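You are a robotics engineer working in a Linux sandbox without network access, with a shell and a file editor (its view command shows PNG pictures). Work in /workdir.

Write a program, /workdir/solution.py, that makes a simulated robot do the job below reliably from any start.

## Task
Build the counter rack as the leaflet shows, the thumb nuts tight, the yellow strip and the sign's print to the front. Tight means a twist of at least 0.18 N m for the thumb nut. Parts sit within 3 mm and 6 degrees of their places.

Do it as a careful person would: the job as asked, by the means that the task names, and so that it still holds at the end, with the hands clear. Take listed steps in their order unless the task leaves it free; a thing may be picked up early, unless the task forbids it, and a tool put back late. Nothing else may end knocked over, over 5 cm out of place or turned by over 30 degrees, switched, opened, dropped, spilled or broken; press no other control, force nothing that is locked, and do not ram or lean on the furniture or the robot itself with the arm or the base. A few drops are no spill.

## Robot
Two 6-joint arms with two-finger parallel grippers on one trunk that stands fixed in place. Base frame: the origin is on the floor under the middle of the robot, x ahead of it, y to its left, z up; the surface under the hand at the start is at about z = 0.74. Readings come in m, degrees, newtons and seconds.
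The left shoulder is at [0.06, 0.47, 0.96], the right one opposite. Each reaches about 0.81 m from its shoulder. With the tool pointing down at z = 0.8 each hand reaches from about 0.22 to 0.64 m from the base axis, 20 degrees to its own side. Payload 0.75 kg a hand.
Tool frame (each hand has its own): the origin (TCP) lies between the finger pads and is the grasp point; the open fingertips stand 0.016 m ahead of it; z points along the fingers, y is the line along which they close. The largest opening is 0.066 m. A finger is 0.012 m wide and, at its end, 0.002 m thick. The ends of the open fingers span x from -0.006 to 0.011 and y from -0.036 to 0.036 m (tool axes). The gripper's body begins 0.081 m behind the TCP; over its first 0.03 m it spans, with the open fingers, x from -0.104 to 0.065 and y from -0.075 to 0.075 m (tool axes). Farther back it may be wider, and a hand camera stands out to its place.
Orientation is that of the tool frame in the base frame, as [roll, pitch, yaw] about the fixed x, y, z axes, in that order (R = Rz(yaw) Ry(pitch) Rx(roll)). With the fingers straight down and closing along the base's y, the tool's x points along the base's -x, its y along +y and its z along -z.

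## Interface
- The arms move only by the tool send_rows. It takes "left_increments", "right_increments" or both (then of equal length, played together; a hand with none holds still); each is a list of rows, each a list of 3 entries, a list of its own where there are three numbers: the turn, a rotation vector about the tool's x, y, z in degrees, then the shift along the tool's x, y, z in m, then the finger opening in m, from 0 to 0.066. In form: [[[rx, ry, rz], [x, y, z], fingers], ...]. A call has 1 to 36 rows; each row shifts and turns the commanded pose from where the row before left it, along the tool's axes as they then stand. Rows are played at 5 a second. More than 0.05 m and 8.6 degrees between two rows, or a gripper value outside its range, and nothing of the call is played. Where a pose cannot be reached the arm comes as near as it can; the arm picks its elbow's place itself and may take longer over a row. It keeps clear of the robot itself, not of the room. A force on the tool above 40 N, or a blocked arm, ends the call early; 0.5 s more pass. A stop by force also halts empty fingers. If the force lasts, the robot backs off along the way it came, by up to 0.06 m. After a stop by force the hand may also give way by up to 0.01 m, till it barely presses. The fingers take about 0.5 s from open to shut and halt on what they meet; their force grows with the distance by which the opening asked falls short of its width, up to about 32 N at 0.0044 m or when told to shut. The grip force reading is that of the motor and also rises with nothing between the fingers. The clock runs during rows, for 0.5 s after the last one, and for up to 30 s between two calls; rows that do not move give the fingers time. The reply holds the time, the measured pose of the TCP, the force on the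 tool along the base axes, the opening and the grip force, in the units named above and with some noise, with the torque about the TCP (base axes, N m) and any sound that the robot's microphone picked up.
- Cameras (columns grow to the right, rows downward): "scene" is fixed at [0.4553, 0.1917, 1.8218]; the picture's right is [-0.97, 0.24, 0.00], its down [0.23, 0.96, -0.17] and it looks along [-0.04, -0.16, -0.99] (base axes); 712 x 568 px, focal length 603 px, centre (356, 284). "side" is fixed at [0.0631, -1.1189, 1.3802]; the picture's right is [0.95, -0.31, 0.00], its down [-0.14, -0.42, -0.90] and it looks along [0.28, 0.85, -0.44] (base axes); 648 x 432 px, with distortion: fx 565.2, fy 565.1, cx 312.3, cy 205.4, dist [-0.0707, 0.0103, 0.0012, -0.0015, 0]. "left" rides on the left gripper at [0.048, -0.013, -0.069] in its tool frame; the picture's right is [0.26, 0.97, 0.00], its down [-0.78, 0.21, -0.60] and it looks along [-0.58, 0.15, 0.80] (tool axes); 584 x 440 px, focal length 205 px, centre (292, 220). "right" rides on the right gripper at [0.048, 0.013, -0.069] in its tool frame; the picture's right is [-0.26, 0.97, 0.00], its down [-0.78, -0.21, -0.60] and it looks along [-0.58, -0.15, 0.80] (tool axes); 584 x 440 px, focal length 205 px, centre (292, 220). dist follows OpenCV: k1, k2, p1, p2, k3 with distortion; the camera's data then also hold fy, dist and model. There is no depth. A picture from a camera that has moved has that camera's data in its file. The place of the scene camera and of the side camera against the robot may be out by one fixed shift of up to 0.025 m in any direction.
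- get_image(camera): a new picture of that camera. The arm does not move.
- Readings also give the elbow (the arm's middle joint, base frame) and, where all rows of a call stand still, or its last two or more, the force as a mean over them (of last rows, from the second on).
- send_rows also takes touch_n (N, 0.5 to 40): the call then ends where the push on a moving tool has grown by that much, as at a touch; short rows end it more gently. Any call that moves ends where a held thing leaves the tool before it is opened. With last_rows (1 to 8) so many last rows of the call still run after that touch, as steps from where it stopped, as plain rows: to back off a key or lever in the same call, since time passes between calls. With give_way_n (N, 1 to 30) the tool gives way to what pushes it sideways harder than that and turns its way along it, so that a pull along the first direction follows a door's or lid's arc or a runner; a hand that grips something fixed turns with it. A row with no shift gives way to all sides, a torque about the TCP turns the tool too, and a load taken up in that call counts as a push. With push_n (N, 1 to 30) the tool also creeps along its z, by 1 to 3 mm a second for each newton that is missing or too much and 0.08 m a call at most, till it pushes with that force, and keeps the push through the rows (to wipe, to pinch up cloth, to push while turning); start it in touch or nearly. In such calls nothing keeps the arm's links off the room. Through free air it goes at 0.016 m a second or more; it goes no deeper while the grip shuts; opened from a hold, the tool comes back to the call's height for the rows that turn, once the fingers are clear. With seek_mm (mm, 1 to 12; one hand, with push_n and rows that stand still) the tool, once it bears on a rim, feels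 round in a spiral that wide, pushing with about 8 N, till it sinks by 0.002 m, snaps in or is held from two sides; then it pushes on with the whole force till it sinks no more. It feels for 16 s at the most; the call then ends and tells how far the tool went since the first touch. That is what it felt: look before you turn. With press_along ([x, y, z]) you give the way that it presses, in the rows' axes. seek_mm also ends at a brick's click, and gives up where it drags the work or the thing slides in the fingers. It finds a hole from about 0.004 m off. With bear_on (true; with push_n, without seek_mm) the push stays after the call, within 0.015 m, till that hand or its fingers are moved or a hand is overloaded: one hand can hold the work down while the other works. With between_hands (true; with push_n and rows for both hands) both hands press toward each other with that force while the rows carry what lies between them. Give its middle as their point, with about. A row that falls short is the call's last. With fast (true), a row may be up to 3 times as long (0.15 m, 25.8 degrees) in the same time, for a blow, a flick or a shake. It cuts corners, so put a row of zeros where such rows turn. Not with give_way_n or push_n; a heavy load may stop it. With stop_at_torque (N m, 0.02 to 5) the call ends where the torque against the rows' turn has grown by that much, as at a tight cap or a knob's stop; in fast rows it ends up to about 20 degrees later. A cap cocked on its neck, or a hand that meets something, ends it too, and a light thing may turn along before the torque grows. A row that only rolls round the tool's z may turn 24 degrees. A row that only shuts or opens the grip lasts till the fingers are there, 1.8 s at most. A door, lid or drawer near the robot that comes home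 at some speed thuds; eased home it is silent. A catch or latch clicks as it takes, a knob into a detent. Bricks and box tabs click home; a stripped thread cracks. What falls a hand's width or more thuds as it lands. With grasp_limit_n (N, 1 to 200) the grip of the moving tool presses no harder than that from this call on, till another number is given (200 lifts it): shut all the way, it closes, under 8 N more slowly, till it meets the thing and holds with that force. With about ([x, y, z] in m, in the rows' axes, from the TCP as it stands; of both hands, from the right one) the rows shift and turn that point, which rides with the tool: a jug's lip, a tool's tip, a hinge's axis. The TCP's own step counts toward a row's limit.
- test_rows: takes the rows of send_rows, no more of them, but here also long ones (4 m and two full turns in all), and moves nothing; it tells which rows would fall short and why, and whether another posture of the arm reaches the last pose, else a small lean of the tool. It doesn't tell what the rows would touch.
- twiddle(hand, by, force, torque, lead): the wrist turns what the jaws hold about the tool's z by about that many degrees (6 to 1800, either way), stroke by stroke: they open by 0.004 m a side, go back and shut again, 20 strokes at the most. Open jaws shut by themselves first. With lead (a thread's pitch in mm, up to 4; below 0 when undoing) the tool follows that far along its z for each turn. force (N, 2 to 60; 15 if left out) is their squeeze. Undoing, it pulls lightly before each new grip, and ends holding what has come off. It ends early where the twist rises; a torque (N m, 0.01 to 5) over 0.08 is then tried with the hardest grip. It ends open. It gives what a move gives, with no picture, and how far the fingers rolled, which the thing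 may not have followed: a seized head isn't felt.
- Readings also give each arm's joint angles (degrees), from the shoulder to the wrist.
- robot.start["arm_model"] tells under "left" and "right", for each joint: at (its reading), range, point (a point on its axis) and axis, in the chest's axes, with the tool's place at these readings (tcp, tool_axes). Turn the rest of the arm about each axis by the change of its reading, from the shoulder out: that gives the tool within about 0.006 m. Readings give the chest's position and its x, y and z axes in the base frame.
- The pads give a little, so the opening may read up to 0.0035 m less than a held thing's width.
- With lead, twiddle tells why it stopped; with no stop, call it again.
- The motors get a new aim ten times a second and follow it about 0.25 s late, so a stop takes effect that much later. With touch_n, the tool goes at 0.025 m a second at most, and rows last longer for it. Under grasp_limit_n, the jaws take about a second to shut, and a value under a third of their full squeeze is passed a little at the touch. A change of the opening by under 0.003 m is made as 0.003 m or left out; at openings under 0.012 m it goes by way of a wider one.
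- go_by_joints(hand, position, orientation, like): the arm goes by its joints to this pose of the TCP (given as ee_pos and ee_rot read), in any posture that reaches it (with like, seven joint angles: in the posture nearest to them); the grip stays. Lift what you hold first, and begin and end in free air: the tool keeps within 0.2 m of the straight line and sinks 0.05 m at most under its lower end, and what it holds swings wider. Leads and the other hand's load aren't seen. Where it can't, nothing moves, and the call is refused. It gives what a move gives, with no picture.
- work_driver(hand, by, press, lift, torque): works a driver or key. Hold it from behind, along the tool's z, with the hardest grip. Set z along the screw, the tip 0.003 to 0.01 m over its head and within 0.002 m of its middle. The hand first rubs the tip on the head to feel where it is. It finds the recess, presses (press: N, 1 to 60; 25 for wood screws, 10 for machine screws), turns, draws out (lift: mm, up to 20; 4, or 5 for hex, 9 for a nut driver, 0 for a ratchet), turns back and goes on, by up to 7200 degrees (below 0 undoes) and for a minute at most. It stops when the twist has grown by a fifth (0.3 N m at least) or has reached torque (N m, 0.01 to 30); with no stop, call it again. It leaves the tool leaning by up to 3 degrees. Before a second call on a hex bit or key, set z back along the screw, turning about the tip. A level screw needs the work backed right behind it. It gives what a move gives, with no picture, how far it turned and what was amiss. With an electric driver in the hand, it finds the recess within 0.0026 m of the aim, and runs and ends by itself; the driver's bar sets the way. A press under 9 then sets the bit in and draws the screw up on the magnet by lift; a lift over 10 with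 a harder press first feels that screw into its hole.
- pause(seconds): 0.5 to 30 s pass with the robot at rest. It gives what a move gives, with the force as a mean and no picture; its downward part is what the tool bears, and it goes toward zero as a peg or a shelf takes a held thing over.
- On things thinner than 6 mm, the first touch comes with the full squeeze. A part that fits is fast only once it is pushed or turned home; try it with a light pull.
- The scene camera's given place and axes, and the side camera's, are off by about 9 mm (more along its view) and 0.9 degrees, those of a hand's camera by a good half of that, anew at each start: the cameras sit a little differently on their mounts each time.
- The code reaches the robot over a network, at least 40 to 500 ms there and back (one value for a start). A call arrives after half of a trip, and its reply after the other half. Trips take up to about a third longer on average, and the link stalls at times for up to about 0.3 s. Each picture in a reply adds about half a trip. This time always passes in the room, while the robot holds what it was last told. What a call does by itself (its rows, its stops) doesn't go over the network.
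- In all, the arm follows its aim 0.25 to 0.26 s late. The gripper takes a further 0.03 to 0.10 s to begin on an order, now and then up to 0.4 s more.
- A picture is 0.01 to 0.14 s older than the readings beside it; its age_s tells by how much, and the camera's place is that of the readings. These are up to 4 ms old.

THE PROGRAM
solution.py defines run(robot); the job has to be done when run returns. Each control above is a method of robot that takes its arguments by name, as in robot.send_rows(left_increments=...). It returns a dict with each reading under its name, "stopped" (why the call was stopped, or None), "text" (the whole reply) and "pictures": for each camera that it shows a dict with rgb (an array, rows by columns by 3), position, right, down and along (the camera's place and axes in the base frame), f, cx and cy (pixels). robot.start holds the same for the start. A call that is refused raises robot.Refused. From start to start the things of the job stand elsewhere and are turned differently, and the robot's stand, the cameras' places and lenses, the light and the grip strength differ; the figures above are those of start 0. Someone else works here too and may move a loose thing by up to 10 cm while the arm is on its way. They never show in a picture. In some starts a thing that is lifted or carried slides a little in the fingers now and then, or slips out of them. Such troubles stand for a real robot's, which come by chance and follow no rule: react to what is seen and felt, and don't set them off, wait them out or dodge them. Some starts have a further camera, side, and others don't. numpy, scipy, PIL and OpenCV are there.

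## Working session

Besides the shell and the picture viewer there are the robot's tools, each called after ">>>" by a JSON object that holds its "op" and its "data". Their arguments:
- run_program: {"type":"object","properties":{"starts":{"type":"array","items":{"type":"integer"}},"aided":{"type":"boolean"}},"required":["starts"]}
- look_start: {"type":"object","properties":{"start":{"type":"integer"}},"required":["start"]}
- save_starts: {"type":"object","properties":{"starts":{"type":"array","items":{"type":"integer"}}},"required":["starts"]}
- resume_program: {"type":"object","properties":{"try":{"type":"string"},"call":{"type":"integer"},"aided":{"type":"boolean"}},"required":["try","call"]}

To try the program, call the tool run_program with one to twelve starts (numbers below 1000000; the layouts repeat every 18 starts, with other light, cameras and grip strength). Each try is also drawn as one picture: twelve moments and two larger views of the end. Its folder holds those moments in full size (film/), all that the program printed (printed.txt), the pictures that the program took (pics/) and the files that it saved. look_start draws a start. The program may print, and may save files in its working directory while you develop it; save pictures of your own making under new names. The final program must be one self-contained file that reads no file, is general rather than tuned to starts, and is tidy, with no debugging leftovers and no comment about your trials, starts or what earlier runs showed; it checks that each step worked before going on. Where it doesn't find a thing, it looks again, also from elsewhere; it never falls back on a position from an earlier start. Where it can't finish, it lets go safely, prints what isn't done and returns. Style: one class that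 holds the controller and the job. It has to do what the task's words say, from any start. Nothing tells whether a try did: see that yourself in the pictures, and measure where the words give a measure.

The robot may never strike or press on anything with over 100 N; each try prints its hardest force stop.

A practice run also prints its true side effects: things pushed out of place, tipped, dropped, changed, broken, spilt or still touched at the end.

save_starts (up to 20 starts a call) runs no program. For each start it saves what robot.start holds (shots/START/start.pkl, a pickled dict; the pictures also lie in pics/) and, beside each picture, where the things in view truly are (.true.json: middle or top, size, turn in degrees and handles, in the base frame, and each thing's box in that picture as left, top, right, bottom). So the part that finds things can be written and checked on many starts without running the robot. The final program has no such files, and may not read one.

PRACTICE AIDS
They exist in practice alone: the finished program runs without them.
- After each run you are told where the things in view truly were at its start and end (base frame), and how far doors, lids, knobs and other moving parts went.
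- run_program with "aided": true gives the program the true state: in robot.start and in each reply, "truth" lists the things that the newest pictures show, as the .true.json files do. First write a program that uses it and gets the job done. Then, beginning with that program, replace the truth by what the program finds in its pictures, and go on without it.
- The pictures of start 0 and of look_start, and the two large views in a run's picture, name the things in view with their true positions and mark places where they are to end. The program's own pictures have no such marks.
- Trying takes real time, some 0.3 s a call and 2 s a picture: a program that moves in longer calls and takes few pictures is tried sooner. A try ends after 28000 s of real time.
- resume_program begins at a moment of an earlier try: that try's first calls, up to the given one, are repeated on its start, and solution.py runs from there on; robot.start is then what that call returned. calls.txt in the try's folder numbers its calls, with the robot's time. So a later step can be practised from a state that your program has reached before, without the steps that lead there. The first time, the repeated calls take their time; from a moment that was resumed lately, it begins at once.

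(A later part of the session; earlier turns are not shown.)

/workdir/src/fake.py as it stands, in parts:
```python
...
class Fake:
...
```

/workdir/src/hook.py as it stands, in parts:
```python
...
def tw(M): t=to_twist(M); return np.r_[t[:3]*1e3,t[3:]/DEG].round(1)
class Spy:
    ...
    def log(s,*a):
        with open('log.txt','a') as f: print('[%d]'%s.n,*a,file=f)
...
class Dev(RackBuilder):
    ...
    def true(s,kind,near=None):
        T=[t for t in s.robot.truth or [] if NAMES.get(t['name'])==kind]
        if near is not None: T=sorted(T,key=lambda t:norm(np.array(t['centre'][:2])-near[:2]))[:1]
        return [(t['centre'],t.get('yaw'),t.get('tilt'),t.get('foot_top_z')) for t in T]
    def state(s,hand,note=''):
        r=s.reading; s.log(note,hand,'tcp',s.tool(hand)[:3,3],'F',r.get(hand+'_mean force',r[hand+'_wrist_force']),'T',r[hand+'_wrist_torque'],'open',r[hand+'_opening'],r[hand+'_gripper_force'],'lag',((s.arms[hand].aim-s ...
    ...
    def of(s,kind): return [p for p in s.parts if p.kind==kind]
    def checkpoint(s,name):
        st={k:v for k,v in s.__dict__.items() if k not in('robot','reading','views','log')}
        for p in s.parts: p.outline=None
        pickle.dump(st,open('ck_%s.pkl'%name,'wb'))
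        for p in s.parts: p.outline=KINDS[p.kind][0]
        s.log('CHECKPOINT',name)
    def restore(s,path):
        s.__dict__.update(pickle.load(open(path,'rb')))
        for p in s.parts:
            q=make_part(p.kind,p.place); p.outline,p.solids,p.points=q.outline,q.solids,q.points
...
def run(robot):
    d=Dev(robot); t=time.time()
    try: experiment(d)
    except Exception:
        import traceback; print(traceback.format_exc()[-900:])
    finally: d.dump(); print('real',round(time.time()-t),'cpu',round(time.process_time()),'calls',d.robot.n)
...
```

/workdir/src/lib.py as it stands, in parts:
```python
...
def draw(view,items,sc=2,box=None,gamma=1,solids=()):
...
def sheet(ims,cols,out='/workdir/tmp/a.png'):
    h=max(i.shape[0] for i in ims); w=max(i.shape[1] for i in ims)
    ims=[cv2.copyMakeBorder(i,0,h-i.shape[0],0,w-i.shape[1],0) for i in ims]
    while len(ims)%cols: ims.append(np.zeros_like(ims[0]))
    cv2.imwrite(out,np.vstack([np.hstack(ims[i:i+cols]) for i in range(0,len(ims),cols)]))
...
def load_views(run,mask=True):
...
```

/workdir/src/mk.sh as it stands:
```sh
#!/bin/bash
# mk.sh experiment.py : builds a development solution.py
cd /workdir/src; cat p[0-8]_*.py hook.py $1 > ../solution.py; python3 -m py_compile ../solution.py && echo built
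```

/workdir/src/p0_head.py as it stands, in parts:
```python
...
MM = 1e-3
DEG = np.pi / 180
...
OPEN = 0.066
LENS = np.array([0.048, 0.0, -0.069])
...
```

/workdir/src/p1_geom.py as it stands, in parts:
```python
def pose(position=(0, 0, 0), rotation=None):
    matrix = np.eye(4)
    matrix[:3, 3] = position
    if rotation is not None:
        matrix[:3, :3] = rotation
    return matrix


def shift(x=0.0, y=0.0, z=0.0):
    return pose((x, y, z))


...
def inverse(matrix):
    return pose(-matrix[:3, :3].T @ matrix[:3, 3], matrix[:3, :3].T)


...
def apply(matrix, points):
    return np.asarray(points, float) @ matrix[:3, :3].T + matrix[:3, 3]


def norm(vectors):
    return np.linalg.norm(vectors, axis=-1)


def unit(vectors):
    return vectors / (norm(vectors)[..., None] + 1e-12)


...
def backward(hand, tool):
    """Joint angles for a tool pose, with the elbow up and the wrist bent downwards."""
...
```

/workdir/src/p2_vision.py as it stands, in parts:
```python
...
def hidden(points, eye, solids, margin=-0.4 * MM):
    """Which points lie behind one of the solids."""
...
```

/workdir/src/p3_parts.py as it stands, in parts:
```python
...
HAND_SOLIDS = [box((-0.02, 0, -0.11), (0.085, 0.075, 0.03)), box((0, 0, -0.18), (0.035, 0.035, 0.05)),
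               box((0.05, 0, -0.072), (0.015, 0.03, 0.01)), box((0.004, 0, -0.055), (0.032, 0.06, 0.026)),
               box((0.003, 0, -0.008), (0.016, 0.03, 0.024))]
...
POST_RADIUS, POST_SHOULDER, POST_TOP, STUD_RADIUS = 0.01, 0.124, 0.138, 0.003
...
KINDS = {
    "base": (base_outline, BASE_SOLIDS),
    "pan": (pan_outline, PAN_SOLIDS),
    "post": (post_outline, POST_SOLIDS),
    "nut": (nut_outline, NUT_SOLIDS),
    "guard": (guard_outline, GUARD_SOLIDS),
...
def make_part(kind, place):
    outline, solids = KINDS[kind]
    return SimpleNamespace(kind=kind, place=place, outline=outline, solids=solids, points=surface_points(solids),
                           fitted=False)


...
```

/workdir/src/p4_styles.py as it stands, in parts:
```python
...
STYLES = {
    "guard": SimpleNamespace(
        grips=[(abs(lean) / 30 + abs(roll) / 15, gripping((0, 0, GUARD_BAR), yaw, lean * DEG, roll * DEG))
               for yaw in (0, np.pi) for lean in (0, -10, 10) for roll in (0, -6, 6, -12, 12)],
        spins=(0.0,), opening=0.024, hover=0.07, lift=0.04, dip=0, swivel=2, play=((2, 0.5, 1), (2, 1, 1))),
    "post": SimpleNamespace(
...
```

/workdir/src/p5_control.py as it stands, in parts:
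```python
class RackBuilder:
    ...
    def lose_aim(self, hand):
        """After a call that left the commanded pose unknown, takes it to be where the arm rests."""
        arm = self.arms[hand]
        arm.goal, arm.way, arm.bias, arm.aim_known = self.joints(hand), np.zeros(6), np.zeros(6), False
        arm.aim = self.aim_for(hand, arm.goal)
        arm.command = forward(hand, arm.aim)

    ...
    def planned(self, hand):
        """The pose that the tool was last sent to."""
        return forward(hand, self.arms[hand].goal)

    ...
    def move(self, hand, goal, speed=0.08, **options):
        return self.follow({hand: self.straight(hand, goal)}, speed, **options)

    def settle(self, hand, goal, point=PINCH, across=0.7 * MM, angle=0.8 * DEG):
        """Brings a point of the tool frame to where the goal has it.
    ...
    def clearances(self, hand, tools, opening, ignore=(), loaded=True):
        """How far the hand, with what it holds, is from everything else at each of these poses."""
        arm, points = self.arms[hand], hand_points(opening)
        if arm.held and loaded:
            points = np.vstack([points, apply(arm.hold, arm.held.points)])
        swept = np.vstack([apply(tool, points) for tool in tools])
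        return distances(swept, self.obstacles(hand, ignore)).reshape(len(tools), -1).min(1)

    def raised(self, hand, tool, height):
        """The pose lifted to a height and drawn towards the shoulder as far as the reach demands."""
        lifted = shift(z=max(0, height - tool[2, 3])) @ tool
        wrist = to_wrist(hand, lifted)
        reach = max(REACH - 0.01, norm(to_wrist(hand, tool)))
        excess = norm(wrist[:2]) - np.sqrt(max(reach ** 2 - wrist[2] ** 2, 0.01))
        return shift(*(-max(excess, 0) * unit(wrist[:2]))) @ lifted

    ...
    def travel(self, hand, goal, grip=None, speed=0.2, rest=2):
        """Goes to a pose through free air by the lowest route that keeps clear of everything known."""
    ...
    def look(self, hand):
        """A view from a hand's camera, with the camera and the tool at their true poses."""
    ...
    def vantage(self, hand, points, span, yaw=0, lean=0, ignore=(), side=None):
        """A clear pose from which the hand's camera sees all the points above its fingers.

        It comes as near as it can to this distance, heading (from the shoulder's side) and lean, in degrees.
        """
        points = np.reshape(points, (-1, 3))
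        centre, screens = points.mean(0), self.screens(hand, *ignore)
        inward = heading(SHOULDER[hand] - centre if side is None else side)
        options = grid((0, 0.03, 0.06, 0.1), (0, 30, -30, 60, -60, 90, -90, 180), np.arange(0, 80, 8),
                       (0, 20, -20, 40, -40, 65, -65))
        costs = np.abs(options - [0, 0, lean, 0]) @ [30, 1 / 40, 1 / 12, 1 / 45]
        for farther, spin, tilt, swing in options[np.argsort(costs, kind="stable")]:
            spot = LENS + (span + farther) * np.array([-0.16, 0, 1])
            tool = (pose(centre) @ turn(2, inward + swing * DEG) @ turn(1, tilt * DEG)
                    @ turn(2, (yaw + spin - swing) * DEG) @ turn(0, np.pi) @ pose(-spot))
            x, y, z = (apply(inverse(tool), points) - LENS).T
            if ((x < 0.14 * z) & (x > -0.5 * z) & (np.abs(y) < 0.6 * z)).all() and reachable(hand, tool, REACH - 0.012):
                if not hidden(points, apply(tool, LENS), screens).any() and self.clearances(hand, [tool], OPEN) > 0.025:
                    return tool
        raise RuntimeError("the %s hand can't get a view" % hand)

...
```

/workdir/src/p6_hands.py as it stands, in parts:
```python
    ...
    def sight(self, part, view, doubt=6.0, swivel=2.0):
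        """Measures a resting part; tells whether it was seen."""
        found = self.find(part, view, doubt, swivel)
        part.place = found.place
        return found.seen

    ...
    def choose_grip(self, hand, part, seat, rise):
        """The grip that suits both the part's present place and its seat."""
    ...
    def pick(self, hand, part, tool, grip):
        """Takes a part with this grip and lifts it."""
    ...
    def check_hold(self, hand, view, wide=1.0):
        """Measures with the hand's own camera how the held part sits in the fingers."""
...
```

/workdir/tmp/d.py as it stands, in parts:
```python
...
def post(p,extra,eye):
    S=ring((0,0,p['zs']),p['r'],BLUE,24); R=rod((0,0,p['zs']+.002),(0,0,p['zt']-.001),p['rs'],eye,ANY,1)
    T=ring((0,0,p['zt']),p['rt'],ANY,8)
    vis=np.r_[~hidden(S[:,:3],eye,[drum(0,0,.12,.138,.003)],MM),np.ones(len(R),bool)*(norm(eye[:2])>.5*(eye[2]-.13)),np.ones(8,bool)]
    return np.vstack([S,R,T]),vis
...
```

>>> {"op": "resume_program", "data": {"try": "009_start4", "call": 172, "aided": true}}

```text
start 4: the program ran to its end; ended at 372 s after 26 calls; force stops 0; side effects: none; picture: runs/013_start4/film.png
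truly, at the start (base frame, m): rack base middle [0.355, 0.11, 0.759], turned -88.0 degrees; top pan middle [0.331, 0.383, 0.751], turned -93.0 degrees; rack post middle [0.433, -0.121, 0.819], turned -90.0 degrees; rack post middle [0.433, -0.177, 0.819], turned -90.0 degrees; rack post middle [0.433, -0.233, 0.819], turned -90.0 degrees; rack post middle [0.433, -0.289, 0.819], turned -90.0 degrees; wire guard middle [0.488, 0.434, 0.779], turned -100.0 degrees; price sign middle [0.54, 0.425, 0.787], turned -100.0 degrees; thumb nut middle [0.357, -0.111, 0.765], turned 81.0 degrees; thumb nut middle [0.365, -0.184, 0.765], turned 111.0 degrees; thumb nut middle [0.348, -0.233, 0.765], turned 90.0 degrees; thumb nut middle [0.348, -0.289, 0.765], turned 90.0 degrees; post board middle [0.388, -0.205, 0.752], turned -90.0 degrees; sign board middle [0.513, 0.43, 0.757], turned -100.0 degrees; counter rack leaflet middle [0.698, 0.08, 0.873], turned -90.0 degrees
truly, at the end (base frame, m): rack base middle [0.353, 0.111, 0.759], turned -88.0 degrees; top pan middle [0.352, 0.11, 0.892], turned -88.0 degrees; rack post middle [0.398, 0.207, 0.825], turned 30.0 degrees; rack post middle [0.302, 0.204, 0.825], turned 87.0 degrees; rack post middle [0.405, 0.017, 0.825], turned -97.0 degrees; rack post middle [0.309, 0.015, 0.825], turned -61.0 degrees; wire guard middle [0.284, 0.108, 0.785], turned -88.0 degrees; price sign middle [0.541, 0.424, 0.787], turned -101.0 degrees; thumb nut middle [0.357, -0.111, 0.765], turned 81.0 degrees; thumb nut middle [0.365, -0.184, 0.765], turned 111.0 degrees; thumb nut middle [0.348, -0.233, 0.765], turned 90.0 degrees; thumb nut middle [0.347, -0.289, 0.765], turned 90.0 degrees
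real 68 cpu 6 calls 26
```

```bash
cd /workdir/runs/013_start4; cut -c1-200 log.txt | head -50
```

```text
[2]   fit right base 227 0.8 strain 0.6 [ 1.1 -0.2 -1.  -0.1 -0.1 -0.1] sd [0.3 0.2 0.6]
[2]   fit right post 74 0.87 strain 2.8 [-0.2 -2.5  0.   0.4 -0.1  0. ] sd [0.8 0.5 0.2]
[2] stud [-94.9754  47.6359 154.4599]
[2]   fit right post 58 0.68 strain 1.8 [ 0.6 -1.7 -0.   0.1  0.1  0. ] sd [0.9 0.5 0.2]
[2] stud [-95.0919 -48.81   154.0201]
[2]   fit right post 73 0.86 strain 1.1 [ 0.4  0.  -0.1  0.2  0.2  0. ] sd [0.6 0.3 0.2]
[2] stud [ 94.9689  46.783  154.6276]
[2]   fit right post 54 0.64 strain 1.0 [ 0.  -0.5  0.   0.2  0.1  0. ] sd [0.6 0.4 0.2]
[2] stud [ 94.6526 -49.061  153.9989]
[4]   fit left pan 269 0.81 strain 2.9 [ 2.7 -1.7 -3.5 -0.8  0.1  0.2] sd [0.2 0.1 0.2]
[6] settle left True 1 [-1.8 -2.2 -0.5] -> [-0.  -0.4 -0.6] [-0.3  0.1 -0.2]
[7] EXTRA send_rows {'left hand out of reach, approached as far as the arm can': "row 3 (row 3: the arm would meet the robot's body; short by 0.003 m and 0.0 degrees)"}
[9] lifted left tcp [0.2452 0.3834 0.8045] F [0.6, 1.7, -12.9] T [-0.12, 0.1, -0.01] open 0.0039 27.0 lag [-0.2 -2.7 -1.3  0.2  0.4 -0.1]
[9] true [([0.324, 0.385, 0.777], -93.0, 10, [0.752, 0.803])]
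[10]   fit left pan 73 0.73 strain 2.0 [  1.1  -0.5 -13.6  -7.5   0.   -0.8] sd [3.  0.3 0.4]
[13]   fit left pan 83 0.77 strain 1.5 [ 0.2 -0.3 -3.9 -2.4 -0.1 -0.1] sd [1.1 0.3 0.3]
[14]   fit right outline 157 0.74 strain 0.9 [ 0.1 -0.   0.5  0.2 -0.1  0.1] sd [0.4 0.4 0.9]
[14]   fit right pan 281 0.76 strain 1.0 [-0.7 -2.7 -2.9 -0.3 -0.2 -0.3] sd [0.3 0.2 0.5]
[14] rel [-0.9 -4.7 21.2 -3.   0.  -0.4] [([0.35, 0.11, 0.914], -88.0, 4, [0.898, 0.931])]
[17] settle left True 2 [-2.1  1.2 -6.4] -> [ 0.6  0.  -0.6] [-0.   0.   0.3]
[18]   fit right outline 145 0.73 strain 0.4 [ 0.1 -0.  -0.3 -0.  -0.1  0. ] sd [0.4 0.5 0.9]
[18]   fit right pan 275 0.73 strain 0.5 [ 0.2 -0.4  0.3 -0.2  0.1 -0. ] sd [0.3 0.2 0.5]
[18] hover rel [ 0.2  0.1 18.7 -0.2  0.1  0.3] [([0.354, 0.11, 0.912], -88.0, 1, [0.899, 0.924])]
[19] down left tcp [0.2676 0.1013 0.9095] F [0.52, 0.19, 0.83] T [0.14, 0.41, 0.05] open 0.0044 26.6 lag [-0.2 -0.5 -0.2  0.6 -0.1 -0.3]
[20]   fit right outline 115 0.64 strain 0.7 [ 0.3  0.1 -0.2 -0.1 -0.1 -0. ] sd [0.4 0.4 0.9]
[20]   fit right pan 270 0.75 strain 0.5 [-0.2 -0.4  1.3  0.2  0.5  0.1] sd [0.3 0.2 0.5]
[20] rel [ 0.2 -1.2  0.5 -0.   0.5  0.1] [([0.353, 0.11, 0.893], -88.0, 0, [0.881, 0.904])]
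[24]   fit right pan 318 0.77 strain 1.4 [ 0.  -1.9  0.7  0.2  0.3  0.2] sd [0.3 0.2 0.4]
[24] [  0.   -1.9 140.7   0.2   0.3   0.2] [([0.352, 0.11, 0.892], -88.0, 0, [0.881, 0.903])] [([0.398, 0.207, 0.825], 30.0, 0, [0.756, 0.894]), ([0.302, 0.204, 0.825], 87.0, 0, [0.756, 0.894]), ([0.4
[26] CHECKPOINT pan
```

```bash
cd /workdir/src; tail -2 ../runs/013_start4/calls.txt | cut -c1-120; cat > x6.py <<'E'
def experiment(s):
    s.restore('/workdir/runs/013_start4/ck_pan.pkl'); base=s.of('base')[0]; pan=s.of('pan')[0]
    h='right'; a=s.arms[h]; s.tag='nut'; KINDS['hand']=(None,HAND_SOLIDS)
    part=max(s.of('nut'),key=lambda p:p.place[1,3]); post=min(s.of('post'),key=lambda p:p.place[0,3]+p.place[1,3])
    s.log(part.place[:3,3],post.place[:3,3])
    STYLES['nut'].grips=STYLES['nut'].grips[:1]
    tool,seat,grip=s.choose_grip(h,part,post.place@shift(z=POST_TOP),.012); local=inverse(post.place)@seat
    s.log((backward(h,tool)/DEG).round(),(backward(h,seat@grip)/DEG).round())
    ghost=make_part('hand',seat@grip); s.parts.append(ghost)
    s.travel('left',s.vantage('left',apply(seat,[(0,0,-.005),(0,0,.04)]),.13,0,64),OPEN); s.parts.remove(ghost)
    s.pick(h,part,tool,grip); s.state(h,'lifted'); s.check_hold(h,s.look(h),1.5); s.log('hold',tw(a.hold))
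    at=lambda z:post.place@local@shift(z=z)@inverse(a.hold)
    N=lambda:s.log('true nut',s.true('nut',post.place[:3,3]),'post',s.true('post',post.place[:3,3]))
    s.travel(h,s.raised(h,at(.02),at(.025)[2,3])); s.settle(h,s.planned(h),across=2*MM)
    v=s.look(h); old=pan.place; s.sight(pan,v,3,1); post.place=pan.place@inverse(old)@post.place; s.check_hold(h,v); s.look('left'); N()
    for k in range(3):
        s.move(h,at(.004)); s.settle(h,at(.004),a.hold[:3,3]); s.look(h); s.look('left'); N()
        n=np.array(s.true('nut',post.place[:3,3])[0][0]); p=np.array(s.true('post',post.place[:3,3])[0][0]); d=(p-n)*[1,1,0]
        if norm(d)<.0011: break
        post.place=pose(d)@post.place
    s.checkpoint('over')
    for z in (0,-.003,-.006):
        s.move(h,shift(z=-.004 if z==0 else -.003)@s.planned(h),.02,rest=3); s.state(h,'z %g'%z); s.look('left'); N()
    s.checkpoint('on')
    for k in range(3):
        r=s.reading=s.robot.twiddle(hand=h,by=720,lead=1.0,torque=.22,force=15); s.log(r['text'][:700].replace('\n',' | ')); s.lose_aim(h); s.state(h,'tw'); s.look('left'); s.look(h); N()
E
./mk.sh x6.py
```

```text
197 367.0 s send_rows
198 371.6 s send_rows
built
```

>>> {"op": "resume_program", "data": {"try": "013_start4", "call": 198, "aided": true}}

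```text
start 4: the program ran to its end; ended at 372 s after 0 calls; force stops 0; side effects: none; picture: runs/014_start4/film.png
truly, at the start (base frame, m): rack base middle [0.355, 0.11, 0.759], turned -88.0 degrees; top pan middle [0.331, 0.383, 0.751], turned -93.0 degrees; rack post middle [0.433, -0.121, 0.819], turned -90.0 degrees; rack post middle [0.433, -0.177, 0.819], turned -90.0 degrees; rack post middle [0.433, -0.233, 0.819], turned -90.0 degrees; rack post middle [0.433, -0.289, 0.819], turned -90.0 degrees; wire guard middle [0.488, 0.434, 0.779], turned -100.0 degrees; price sign middle [0.54, 0.425, 0.787], turned -100.0 degrees; thumb nut middle [0.357, -0.111, 0.765], turned 81.0 degrees; thumb nut middle [0.365, -0.184, 0.765], turned 111.0 degrees; thumb nut middle [0.348, -0.233, 0.765], turned 90.0 degrees; thumb nut middle [0.348, -0.289, 0.765], turned 90.0 degrees; post board middle [0.388, -0.205, 0.752], turned -90.0 degrees; sign board middle [0.513, 0.43, 0.757], turned -100.0 degrees; counter rack leaflet middle [0.698, 0.08, 0.873], turned -90.0 degrees
truly, at the end (base frame, m): rack base middle [0.353, 0.111, 0.759], turned -88.0 degrees; top pan middle [0.352, 0.11, 0.892], turned -88.0 degrees; rack post middle [0.398, 0.207, 0.825], turned 30.0 degrees; rack post middle [0.302, 0.204, 0.825], turned 87.0 degrees; rack post middle [0.405, 0.017, 0.825], turned -97.0 degrees; rack post middle [0.309, 0.015, 0.825], turned -61.0 degrees; wire guard middle [0.284, 0.108, 0.785], turned -88.0 degrees; price sign middle [0.541, 0.424, 0.787], turned -101.0 degrees; thumb nut middle [0.357, -0.111, 0.765], turned 81.0 degrees; thumb nut middle [0.365, -0.184, 0.765], turned 111.0 degrees; thumb nut middle [0.348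, -0.233, 0.765], turned 90.0 degrees; thumb nut middle [0.347, -0.289, 0.765], turned 90.0 degrees
Traceback (most recent call last):
  File "solution.py", line 1194, in run
    try: experiment(d)
         ~~~~~~~~~~^^^
  File "solution.py", line 1222, in experiment
    s.travel('left',s.vantage('left',apply(seat,[(0,0,-.005),(0,0,.04)]),.13,0,64),OPEN); s.parts.remove(ghost)
                    ~~~~~~~~~^^^^^^^^^^^^^^^^^^^^^^^^^^^^^^^^^^^^^^^^^^^^^^^^^^^^^
  File "solution.py", line 951, in vantage
    raise RuntimeError("the %s hand can't get a view" % hand)
RuntimeError: the left hand can't get a view

real 3 cpu 4 calls 0
```

```bash
cd /workdir/runs/014_start4; cut -c1-420 log.txt | head -60
```

```text
[0] [ 0.357  -0.111   0.7495] [0.3029 0.0125 0.754 ]
[0] [50. 37. 90.  0. 53. 44.] [63. 42. 52. -0. 86.  2.]
```

```bash
cd /workdir/src; sed -i 's/\[(0,0,-.005),(0,0,.04)\]),.13,0,64)/[(0,0,-.005),(0,0,.005)]),.14,0,56)/' x6.py; ./mk.sh x6.py
```

```text
built
```

>>> {"op": "resume_program", "data": {"try": "013_start4", "call": 198, "aided": true}}

```text
start 4: the program ran to its end; ended at 372 s after 0 calls; force stops 0; side effects: none; picture: runs/015_start4/film.png
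truly, at the start (base frame, m): rack base middle [0.355, 0.11, 0.759], turned -88.0 degrees; top pan middle [0.331, 0.383, 0.751], turned -93.0 degrees; rack post middle [0.433, -0.121, 0.819], turned -90.0 degrees; rack post middle [0.433, -0.177, 0.819], turned -90.0 degrees; rack post middle [0.433, -0.233, 0.819], turned -90.0 degrees; rack post middle [0.433, -0.289, 0.819], turned -90.0 degrees; wire guard middle [0.488, 0.434, 0.779], turned -100.0 degrees; price sign middle [0.54, 0.425, 0.787], turned -100.0 degrees; thumb nut middle [0.357, -0.111, 0.765], turned 81.0 degrees; thumb nut middle [0.365, -0.184, 0.765], turned 111.0 degrees; thumb nut middle [0.348, -0.233, 0.765], turned 90.0 degrees; thumb nut middle [0.348, -0.289, 0.765], turned 90.0 degrees; post board middle [0.388, -0.205, 0.752], turned -90.0 degrees; sign board middle [0.513, 0.43, 0.757], turned -100.0 degrees; counter rack leaflet middle [0.698, 0.08, 0.873], turned -90.0 degrees
truly, at the end (base frame, m): rack base middle [0.353, 0.111, 0.759], turned -88.0 degrees; top pan middle [0.352, 0.11, 0.892], turned -88.0 degrees; rack post middle [0.398, 0.207, 0.825], turned 30.0 degrees; rack post middle [0.302, 0.204, 0.825], turned 87.0 degrees; rack post middle [0.405, 0.017, 0.825], turned -97.0 degrees; rack post middle [0.309, 0.015, 0.825], turned -61.0 degrees; wire guard middle [0.284, 0.108, 0.785], turned -88.0 degrees; price sign middle [0.541, 0.424, 0.787], turned -101.0 degrees; thumb nut middle [0.357, -0.111, 0.765], turned 81.0 degrees; thumb nut middle [0.365, -0.184, 0.765], turned 111.0 degrees; thumb nut middle [0.348, -0.233, 0.765], turned 90.0 degrees; thumb nut middle [0.347, -0.289, 0.765], turned 90.0 degrees
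Traceback (most recent call last):
  File "solution.py", line 1194, in run
    try: experiment(d)
         ~~~~~~~~~~^^^
  File "solution.py", line 1222, in experiment
    s.travel('left',s.vantage('left',apply(seat,[(0,0,-.005),(0,0,.005)]),.14,0,56),OPEN); s.parts.remove(ghost)
                    ~~~~~~~~~^^^^^^^^^^^^^^^^^^^^^^^^^^^^^^^^^^^^^^^^^^^^^^^^^^^^^^
  File "solution.py", line 951, in vantage
    raise RuntimeError("the %s hand can't get a view" % hand)
RuntimeError: the left hand can't get a view

real 4 cpu 4 calls 0
```

```bash
cd /workdir/runs/015_start4; cut -c1-420 log.txt | head -60
```

```text
[0] [ 0.357  -0.111   0.7495] [0.3029 0.0125 0.754 ]
[0] [50. 37. 90.  0. 53. 44.] [63. 42. 52. -0. 86.  2.]
```

```bash
cd /workdir/src; cat fake.py ../tmp/fk/t.py; python3 - <<'E'
s=open('p5_control.py').read()
s=s.replace('''                if not hidden(points, apply(tool, LENS), screens).any() and self.clearances(hand, [tool], OPEN) > 0.025:
''','''                eye = apply(tool, LENS)
                covered = hidden(points + 0.016 * unit(eye - points), eye, screens).any()
                if not covered and self.clearances(hand, [tool], OPEN) > 0.025:
''')
open('p5_control.py','w').write(s)
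E
./mk.sh x6.py
```

```text
# crude offline stand-in for the robot: perfect motion, canned pictures (syntax checks only)
import numpy as np,pickle,json
from scipy.spatial.transform import Rotation as R
class Fake:
    Refused=ValueError
    def __init__(s,n=16):
        s.start=pickle.load(open(f'/workdir/shots/{n}/start.pkl','rb')); s.start['truth']=json.load(open(f'/workdir/shots/{n}/pics/000_scene.true.json'))['things']
        s.r={k:v for k,v in s.start.items() if k not in('pictures','arm_model')}; s.r['stopped']=None
    def send_rows(s,**kw):
        for h in('left','right'):
            p=np.array(s.r[h+'_ee_pos']); Q=R.from_euler('xyz',s.r[h+'_ee_rot'],degrees=True)
            for a,b,g in kw.get(h+'_increments',[]):
                assert np.linalg.norm(a)<8.6 and np.linalg.norm(b)<.05
                p=p+Q.apply(b); Q=Q*R.from_rotvec(a,degrees=True); s.r[h+'_opening']=g
            s.r[h+'_ee_pos']=list(p); s.r[h+'_ee_rot']=list(Q.as_euler('xyz',degrees=True))
        return dict(s.r)
    def go_by_joints(s,hand,position,orientation): s.r[hand+'_ee_pos']=position; s.r[hand+'_ee_rot']=orientation; return dict(s.r)
    def get_image(s,camera):
        p=dict(s.start['pictures'][camera])
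        if camera in('left','right'):
            f=lambda r:(np.array(r[camera+'_ee_pos']),R.from_euler('xyz',r[camera+'_ee_rot'],degrees=True))
            (a,A),(b,B)=f(s.start),f(s.r); D=B*A.inv()
            p['position']=b+D.apply(np.array(p['position'])-a)
            for k in('right','down','along'): p[k]=D.apply(np.array(p[k]))
        return dict(pictures={camera:p},truth=s.start['truth'])
import sys; sys.path[:0]=['/workdir','/workdir/src']
import solution as S,fake
L=S._locate
def loc(v,o,p,b,so=()): f=S.fit(v,o,p,b,so,widths=(2,)); f.place=p; f.share=1; f.count=100; return f
S._locate=loc
S.run(fake.Fake(int(sys.argv[1])))
built
```

>>> {"op": "resume_program", "data": {"try": "013_start4", "call": 198, "aided": true}}

```text
start 4: the program ran to its end; ended at 372 s after 0 calls; force stops 0; side effects: none; picture: runs/016_start4/film.png
truly, at the start (base frame, m): rack base middle [0.355, 0.11, 0.759], turned -88.0 degrees; top pan middle [0.331, 0.383, 0.751], turned -93.0 degrees; rack post middle [0.433, -0.121, 0.819], turned -90.0 degrees; rack post middle [0.433, -0.177, 0.819], turned -90.0 degrees; rack post middle [0.433, -0.233, 0.819], turned -90.0 degrees; rack post middle [0.433, -0.289, 0.819], turned -90.0 degrees; wire guard middle [0.488, 0.434, 0.779], turned -100.0 degrees; price sign middle [0.54, 0.425, 0.787], turned -100.0 degrees; thumb nut middle [0.357, -0.111, 0.765], turned 81.0 degrees; thumb nut middle [0.365, -0.184, 0.765], turned 111.0 degrees; thumb nut middle [0.348, -0.233, 0.765], turned 90.0 degrees; thumb nut middle [0.348, -0.289, 0.765], turned 90.0 degrees; post board middle [0.388, -0.205, 0.752], turned -90.0 degrees; sign board middle [0.513, 0.43, 0.757], turned -100.0 degrees;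 counter rack leaflet middle [0.698, 0.08, 0.873], turned -90.0 degrees
truly, at the end (base frame, m): rack base middle [0.353, 0.111, 0.759], turned -88.0 degrees; top pan middle [0.352, 0.11, 0.892], turned -88.0 degrees; rack post middle [0.398, 0.207, 0.825], turned 30.0 degrees; rack post middle [0.302, 0.204, 0.825], turned 87.0 degrees; rack post middle [0.405, 0.017, 0.825], turned -97.0 degrees; rack post middle [0.309, 0.015, 0.825], turned -61.0 degrees; wire guard middle [0.284, 0.108, 0.785], turned -88.0 degrees; price sign middle [0.541, 0.424, 0.787], turned -101.0 degrees; thumb nut middle [0.357, -0.111, 0.765], turned 81.0 degrees; thumb nut middle [0.365, -0.184, 0.765], turned 111.0 degrees; thumb nut middle [0.348, -0.233, 0.765], turned 90.0 degrees; thumb nut middle [0.347, -0.289, 0.765], turned 90.0 degrees
Traceback (most recent call last):
  File "solution.py", line 1196, in run
    try: experiment(d)
         ~~~~~~~~~~^^^
  File "solution.py", line 1224, in experiment
    s.travel('left',s.vantage('left',apply(seat,[(0,0,-.005),(0,0,.005)]),.14,0,56),OPEN); s.parts.remove(ghost)
    ~~~~~~~~^^^^^^^^^^^^^^^^^^^^^^^^^^^^^^^^^^^^^^^^^^^^^^^^^^^^^^^^^^^^^^^^^^^^^^^^^^^^^
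  File "solution.py", line 894, in travel
    raise RuntimeError("the %s hand has no clear way" % hand)
RuntimeError: the left hand has no clear way

real 1 cpu 1 calls 0
```

```bash
cd /workdir/runs/016_start4; cut -c1-420 log.txt | head -60
```

```text
[0] [ 0.357  -0.111   0.7495] [0.3029 0.0125 0.754 ]
[0] [50. 37. 90.  0. 53. 44.] [63. 42. 52. -0. 86.  2.]
```

```bash
cd /workdir/src; python3 - <<'E'
s=open('x6.py').read()
s=s.replace("s.travel('left',s.vantage('left',apply(seat,[(0,0,-.005),(0,0,.005)]),.14,0,56),OPEN); s.parts.remove(ghost)","eye=s.vantage('left',apply(seat,[(0,0,-.005),(0,0,.005)]),.14,0,56); s.parts.pop(); s.log('eye',eye[:3,3],eye[:3,2]); s.travel('left',eye,OPEN)")
open('x6.py','w').write(s)
f=open('fake.py').read()
if 'def pause' not in f:
    f+='''    def pause(s,seconds): return dict(s.r)
    def twiddle(s,**kw): return dict(s.r,text='')
    def resume(s,run):
        C=pickle.load(open(f'/workdir/runs/{run}/calls.pkl','rb')); r=[c[3] for c in C if c[1]=='send_rows'][-1]
        s.r.update({k:v for k,v in r.items() if k.startswith(('left_','right_'))}); s.home=dict(s.start); s.start=dict(s.start,**s.r)
'''
    f=f.replace("p=dict(s.start['pictures'][camera])","p=dict(s.start['pictures'][camera]); home=getattr(s,'home',s.start)").replace("f(s.start),f(s.r)","f(home),f(s.r)")
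    open('fake.py','w').write(f)
t=open('../tmp/fk/t.py').read()
t=t.replace("S.run(fake.Fake(int(sys.argv[1])))","F=fake.Fake(int(sys.argv[1]))\nif len(sys.argv)>2: F.resume(sys.argv[2])\nS.run(F)")
open('../tmp/fk/t.py','w').write(t)
E
./mk.sh x6.py; cd ../tmp/fk; rm -f log.txt; python3 t.py 4 013_start4 2>&1 | tail -8; cut -c1-160 log.txt | head -8
```

```text
built
real 1 cpu 2 calls 51
[0] [ 0.357  -0.111   0.7495] [0.3029 0.0125 0.754 ]
[0] [50. 37. 90.  0. 53. 44.] [63. 42. 52. -0. 86.  2.]
[0] eye [0.2165 0.0831 0.9629] [ 0.6674 -0.602  -0.4384]
[3]   fit right nut 100 1 strain 0.1 [0. 0. 0. 0. 0. 0.] sd [2.3 1.3 1. ]
[6] settle right True 2 [-6.6  5.6  2.2] -> [-0.3  0.2 -0. ] [0.8 0.5 0.1]
[9] lifted right tcp [ 0.3674 -0.1035  0.8382] F [8.2, -7.1, 3.0] T [-0.13, -0.21, 0.03] open 0.0 0.1 lag [-0.1  0.3 -0.3 -1.9  0.3  1.4]
[10]   fit right nut 100 1 strain 0.0 [0. 0. 0. 0. 0. 0.] sd [2.6 1.2 1.5]
[10] hold [   2.3   -0.4   33.  -179.2   -0.2   -0.6]
```

>>> {"op": "resume_program", "data": {"try": "013_start4", "call": 198, "aided": true}}

```text
start 4: the program ran to its end; ended at 505 s after 37 calls; force stops 0; side effects: none; picture: runs/017_start4/film.png
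truly, at the start (base frame, m): rack base middle [0.355, 0.11, 0.759], turned -88.0 degrees; top pan middle [0.331, 0.383, 0.751], turned -93.0 degrees; rack post middle [0.433, -0.121, 0.819], turned -90.0 degrees; rack post middle [0.433, -0.177, 0.819], turned -90.0 degrees; rack post middle [0.433, -0.233, 0.819], turned -90.0 degrees; rack post middle [0.433, -0.289, 0.819], turned -90.0 degrees; wire guard middle [0.488, 0.434, 0.779], turned -100.0 degrees; price sign middle [0.54, 0.425, 0.787], turned -100.0 degrees; thumb nut middle [0.357, -0.111, 0.765], turned 81.0 degrees; thumb nut middle [0.365, -0.184, 0.765], turned 111.0 degrees; thumb nut middle [0.348, -0.233, 0.765], turned 90.0 degrees; thumb nut middle [0.348, -0.289, 0.765], turned 90.0 degrees; post board middle [0.388, -0.205, 0.752], turned -90.0 degrees; sign board middle [0.513, 0.43, 0.757], turned -100.0 degrees; counter rack leaflet middle [0.698, 0.08, 0.873], turned -90.0 degrees
truly, at the end (base frame, m): rack base middle [0.353, 0.111, 0.759], turned -88.0 degrees; top pan middle [0.353, 0.112, 0.892], turned -88.0 degrees; rack post middle [0.398, 0.208, 0.825], turned 30.0 degrees; rack post middle [0.302, 0.204, 0.825], turned 87.0 degrees; rack post middle [0.405, 0.018, 0.825], turned -97.0 degrees; rack post middle [0.309, 0.014, 0.825], turned -63.0 degrees; wire guard middle [0.284, 0.108, 0.785], turned -88.0 degrees; price sign middle [0.541, 0.424, 0.787], turned -101.0 degrees; thumb nut middle [0.309, 0.014, 0.905], turned -13.0 degrees; thumb nut middle [0.365, -0.184, 0.765], turned 111.0 degrees; thumb nut middle [0.348, -0.233, 0.765], turned 90.0 degrees; thumb nut middle [0.347, -0.289, 0.765], turned 90.0 degrees; post board middle [0.388, -0.205, 0.752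], turned -90.0 degrees; counter rack leaflet middle [0.698, 0.08, 0.873], turned -90.0 degrees
real 115 cpu 3 calls 37
```

```bash
cd /workdir/runs/017_start4; cut -c1-520 log.txt | head -60
```

```text
[0] [ 0.357  -0.111   0.7495] [0.3029 0.0125 0.754 ]
[0] [50. 37. 90.  0. 53. 44.] [63. 42. 52. -0. 86.  2.]
[0] eye [0.2165 0.0831 0.9629] [ 0.6674 -0.602  -0.4384]
[3]   fit right nut 27 0.84 strain 2.3 [ 6.6  1.2 -1.5  0.   0.  -0. ] sd [0.3 0.2 0.7]
[5] settle right True 1 [-0.2 -1.3  0.1] -> [ 0.8 -0.  -0. ] [ 0.3  0.1 -0.3]
[8] lifted right tcp [ 0.3538 -0.11    0.8117] F [-0.6, -0.9, -6.9] T [0.22, -0.13, -0.01] open 0.0262 26.7 lag [ 0.  -2.8 -0.5 -0.   0.1 -0.1]
[9]   fit right nut 19 0.9 strain 0.3 [ 0.6 -0.1  0.   0.1 -0.7  0. ] sd [0.3 0.3 0.6]
[9] hold [   3.4   -0.    31.9 -179.7    0.4    1. ]
[11] settle right True 1 [-0.3  1.4  5. ] -> [-1.   0.4 -1.4] [-0.   0.2  0. ]
[12]   fit right pan 171 0.74 strain 2.3 [-0.7 -0.2  1.   0.1  0.8  0.1] sd [0.1 0.2 0.4]
[12]   fit right nut 20 0.95 strain 0.6 [ 0.3  0.4 -0.1  0.4 -0.5 -0. ] sd [0.3 0.3 0.6]
[13] true nut [([0.307, 0.013, 0.935], 137.0, 1, [0.919, 0.95])] post [([0.309, 0.015, 0.825], -61.0, 0, [0.756, 0.894])]
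[16] settle right True 2 [-0.3 -0.7 -1.4] -> [0.7 0.2 0.9] [ 0.4 -0.3  0. ]
[18] true nut [([0.308, 0.014, 0.915], 137.0, 3, [0.899, 0.932])] post [([0.309, 0.015, 0.825], -61.0, 0, [0.756, 0.894])]
[20] settle right True 1 [0.7 0.2 2.2] -> [-0.2  0.5 -1.2] [0.1 0.  0. ]
[22] true nut [([0.309, 0.015, 0.913], 137.0, 2, [0.897, 0.929])] post [([0.309, 0.015, 0.825], -61.0, 0, [0.756, 0.894])]
[22] CHECKPOINT over
[23] z 0 right tcp [0.3047 0.0161 0.9222] F [1.4, 3.6, 4.18] T [-0.25, 0.05, -0.04] open 0.0262 27.2 lag [-0.1 -0.4 -0.1  0.1 -0.1 -0.1]
[24] true nut [([0.309, 0.014, 0.909], 137.0, 2, [0.893, 0.925])] post [([0.309, 0.015, 0.825], -61.0, 0, [0.756, 0.894])]
[25] z -0.003 right tcp [0.3048 0.0164 0.92  ] F [-0.28, -0.35, 3.52] T [-0.26, 0.05, -0.04] open 0.0262 27.1 lag [-0.1 -0.5  0.2  0.1 -0.3 -0.1]
[26] true nut [([0.309, 0.015, 0.907], 137.0, 2, [0.89, 0.923])] post [([0.309, 0.015, 0.825], -61.0, 0, [0.756, 0.894])]
[27] z -0.006 right tcp [0.3056 0.0166 0.9185] F [-0.06, 0.03, 8.11] T [-0.44, 0.04, 0.0] open 0.0262 27.3 lag [-0.  -0.5  0.5  0.2 -0.5 -0.2]
[28] true nut [([0.309, 0.015, 0.905], 137.0, 1, [0.89, 0.921])] post [([0.309, 0.015, 0.825], -61.0, 0, [0.756, 0.894])]
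[28] CHECKPOINT on
[29] STOP twiddle the arm has no room for the strokes
[29] EXTRA twiddle {'fingers rolled': 153.0, 'strokes': 5}
[29] t: 451.1 | left_ee_pos: [0.2178, 0.087, 0.9464] | left_ee_rot: [146.9, 54.9, 100.3] | left_wrist_force: [-0.5, 0.5, 0.1] | left_wrist_torque: [0.03, 0.01, 0.01] | left_opening: 0.066 | left_gripper_force: 0.0 | left_joint angles: [84.4, 0.4, 0.0, 135.9, -101.9, 37.9, 108.4] | left_elbow: [0.0661, 0.4091, 1.2599] | right_ee_pos: [0.31, 0.021, 0.9207] | right_ee_rot: [179.5, -3.2, 67.9] | right_wrist_force: [3.0, 5.8, 1.6] | right_wrist_torque: [-0.01, -0.1, 0.05] | right_opening: 0.0267 | right_gripper_force: 1
[29] tw right tcp [0.3074 0.012  0.9224] F [3.0, 5.8, 1.6] T [-0.01, -0.1, 0.05] open 0.0267 13.4 lag [-0.  -1.6 -0.3  0.  -0.   0. ]
[31] true nut [([0.313, 0.013, 0.905], -13.0, 2, [0.889, 0.921])] post [([0.311, 0.014, 0.825], -63.0, 2, [0.756, 0.895])]
[32] STOP twiddle the force on the tool changed by as much as was asked; the commanded pose is now the measured one
[32] EXTRA twiddle {'fingers rolled': 2.0, 'strokes': 2}
[32] t: 500.4 | left_ee_pos: [0.2178, 0.087, 0.946] | left_ee_rot: [146.9, 54.8, 100.3] | left_wrist_force: [-0.5, 0.1, 0.4] | left_wrist_torque: [-0.04, 0.01, 0.02] | left_opening: 0.066 | left_gripper_force: 0.1 | left_joint angles: [84.4, 0.5, 0.0, 135.9, -101.9, 37.9, 108.4] | left_elbow: [0.066, 0.408, 1.26] | right_ee_pos: [0.3126, 0.0166, 0.9538] | right_ee_rot: [-179.5, -2.4, 67.2] | right_wrist_force: [-8.0, -13.6, -6.1] | right_wrist_torque: [0.18, -0.17, 0.04] | right_opening: 0.0655 | right_gripper_forc
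[32] tw right tcp [0.3099 0.0079 0.9557] F [-8.0, -13.6, -6.1] T [0.18, -0.17, 0.04] open 0.0655 0.1 lag [-0.  -1.6 -0.3  0.  -0.   0. ]
[34] true nut [([0.309, 0.014, 0.905], -13.0, 0, [0.89, 0.921])] post [([0.309, 0.014, 0.825], -63.0, 0, [0.756, 0.894])]
[35] STOP twiddle the jaws are shut, and hold nothing
[35] EXTRA twiddle {'fingers rolled': 0.0, 'strokes': 0}
[35] t: 505.1 | left_ee_pos: [0.2178, 0.087, 0.946] | left_ee_rot: [146.9, 54.8, 100.3] | left_wrist_force: [-0.6, 0.0, 0.3] | left_mean force: [-0.33, 0.36, 0.18] | left_wrist_torque: [0.02, -0.03, -0.01] | left_opening: 0.066 | left_gripper_force: 0.2 | left_joint angles: [84.4, 0.5, 0.0, 135.9, -101.9, 37.9, 108.4] | left_elbow: [0.066, 0.4079, 1.2588] | right_ee_pos: [0.3132, 0.0167, 0.9562] | right_ee_rot: [-179.5, -2.5, 66.8] | right_wrist_force: [-3.6, -6.1, -1.5] | right_mean force: [-3.61, -6.87, -2.01] | 
[35] tw right tcp [0.3105 0.008  0.9581] F [-3.61, -6.87, -2.01] T [0.02, 0.03, -0.01] open 0.0 8.9 lag [-0.  -1.6 -0.3  0.  -0.   0. ]
[37] true nut [([0.309, 0.014, 0.905], -13.0, 0, [0.89, 0.921])] post [([0.309, 0.014, 0.825], -63.0, 0, [0.756, 0.894])]
```

```bash
cd /workdir/runs/017_start4; python3 - <<'E'
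import sys; sys.path.insert(0,'/workdir/src')
from lib import *
C=pickle.load(open('calls.pkl','rb'))
for c in C:
    if c[1]=='twiddle': print(c[0],[l for l in c[3]['text'].split('\n') if not l.startswith(('left','chest'))])
V=load_views('017_start4'); g={v.n:v for v in V}; print([(v.n,v.hand) for v in V])
ims=[draw(g[12],[],1.5,(92,0,492,330),.7),draw(g[21],[],1.5,(92,0,492,330),.7)]+[draw(g[n],[],4,(217,70,367,194),.7) for n in (13,28,30,33)]
sheet(ims,3)
E
```

```text
29 ['t: 451.1', 'right_ee_pos: [0.31, 0.021, 0.9207]', 'right_ee_rot: [179.5, -3.2, 67.9]', 'right_wrist_force: [3.0, 5.8, 1.6]', 'right_wrist_torque: [-0.01, -0.1, 0.05]', 'right_opening: 0.0267', 'right_gripper_force: 13.4', 'right_joint angles: [63.1, 40.7, 0.0, 54.7, -0.2, 81.2, 175.2]', 'right_elbow: [0.1689, -0.2549, 1.1491]', 'stops so far: 6, the hardest at 53 N', 'fingers rolled: 153.0', 'strokes: 5', 'stopped: the arm has no room for the strokes']
32 ['t: 500.4', 'right_ee_pos: [0.3126, 0.0166, 0.9538]', 'right_ee_rot: [-179.5, -2.4, 67.2]', 'right_wrist_force: [-8.0, -13.6, -6.1]', 'right_wrist_torque: [0.18, -0.17, 0.04]', 'right_opening: 0.0655', 'right_gripper_force: 0.1', 'right_joint angles: [62.3, 40.5, 0.0, 48.7, 0.7, 88.4, 175.1]', 'right_elbow: [0.1718, -0.257, 1.1491]', 'stops so far: 6, the hardest at 53 N', 'stopped: the force on the tool changed by as much as was asked; the commanded pose is now the measured one', 'fingers rolled: 2.0', 'strokes: 2']
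35 ['t: 505.1', 'right_ee_pos: [0.3132, 0.0167, 0.9562]', 'right_ee_rot: [-179.5, -2.5, 66.8]', 'right_wrist_force: [-3.6, -6.1, -1.5]', 'right_mean force: [-3.61, -6.87, -2.01]', 'right_wrist_torque: [0.02, 0.03, -0.01]', 'right_opening: 0.0', 'right_gripper_force: 8.9', 'right_joint angles: [62.3, 40.5, 0.0, 48.2, 0.7, 88.8, 175.4]', 'right_elbow: [0.1718, -0.257, 1.1491]', 'stops so far: 6, the hardest at 53 N', 'fingers rolled: 0.0', 'strokes: 0', 'stopped: the jaws are shut, and hold nothing']
[(3, 'right'), (9, 'right'), (12, 'right'), (13, 'left'), (17, 'right'), (18, 'left'), (21, 'right'), (22, 'left'), (24, 'left'), (26, 'left'), (28, 'left'), (30, 'left'), (31, 'right'), (33, 'left'), (34, 'right'), (36, 'left'), (37, 'right')]
```

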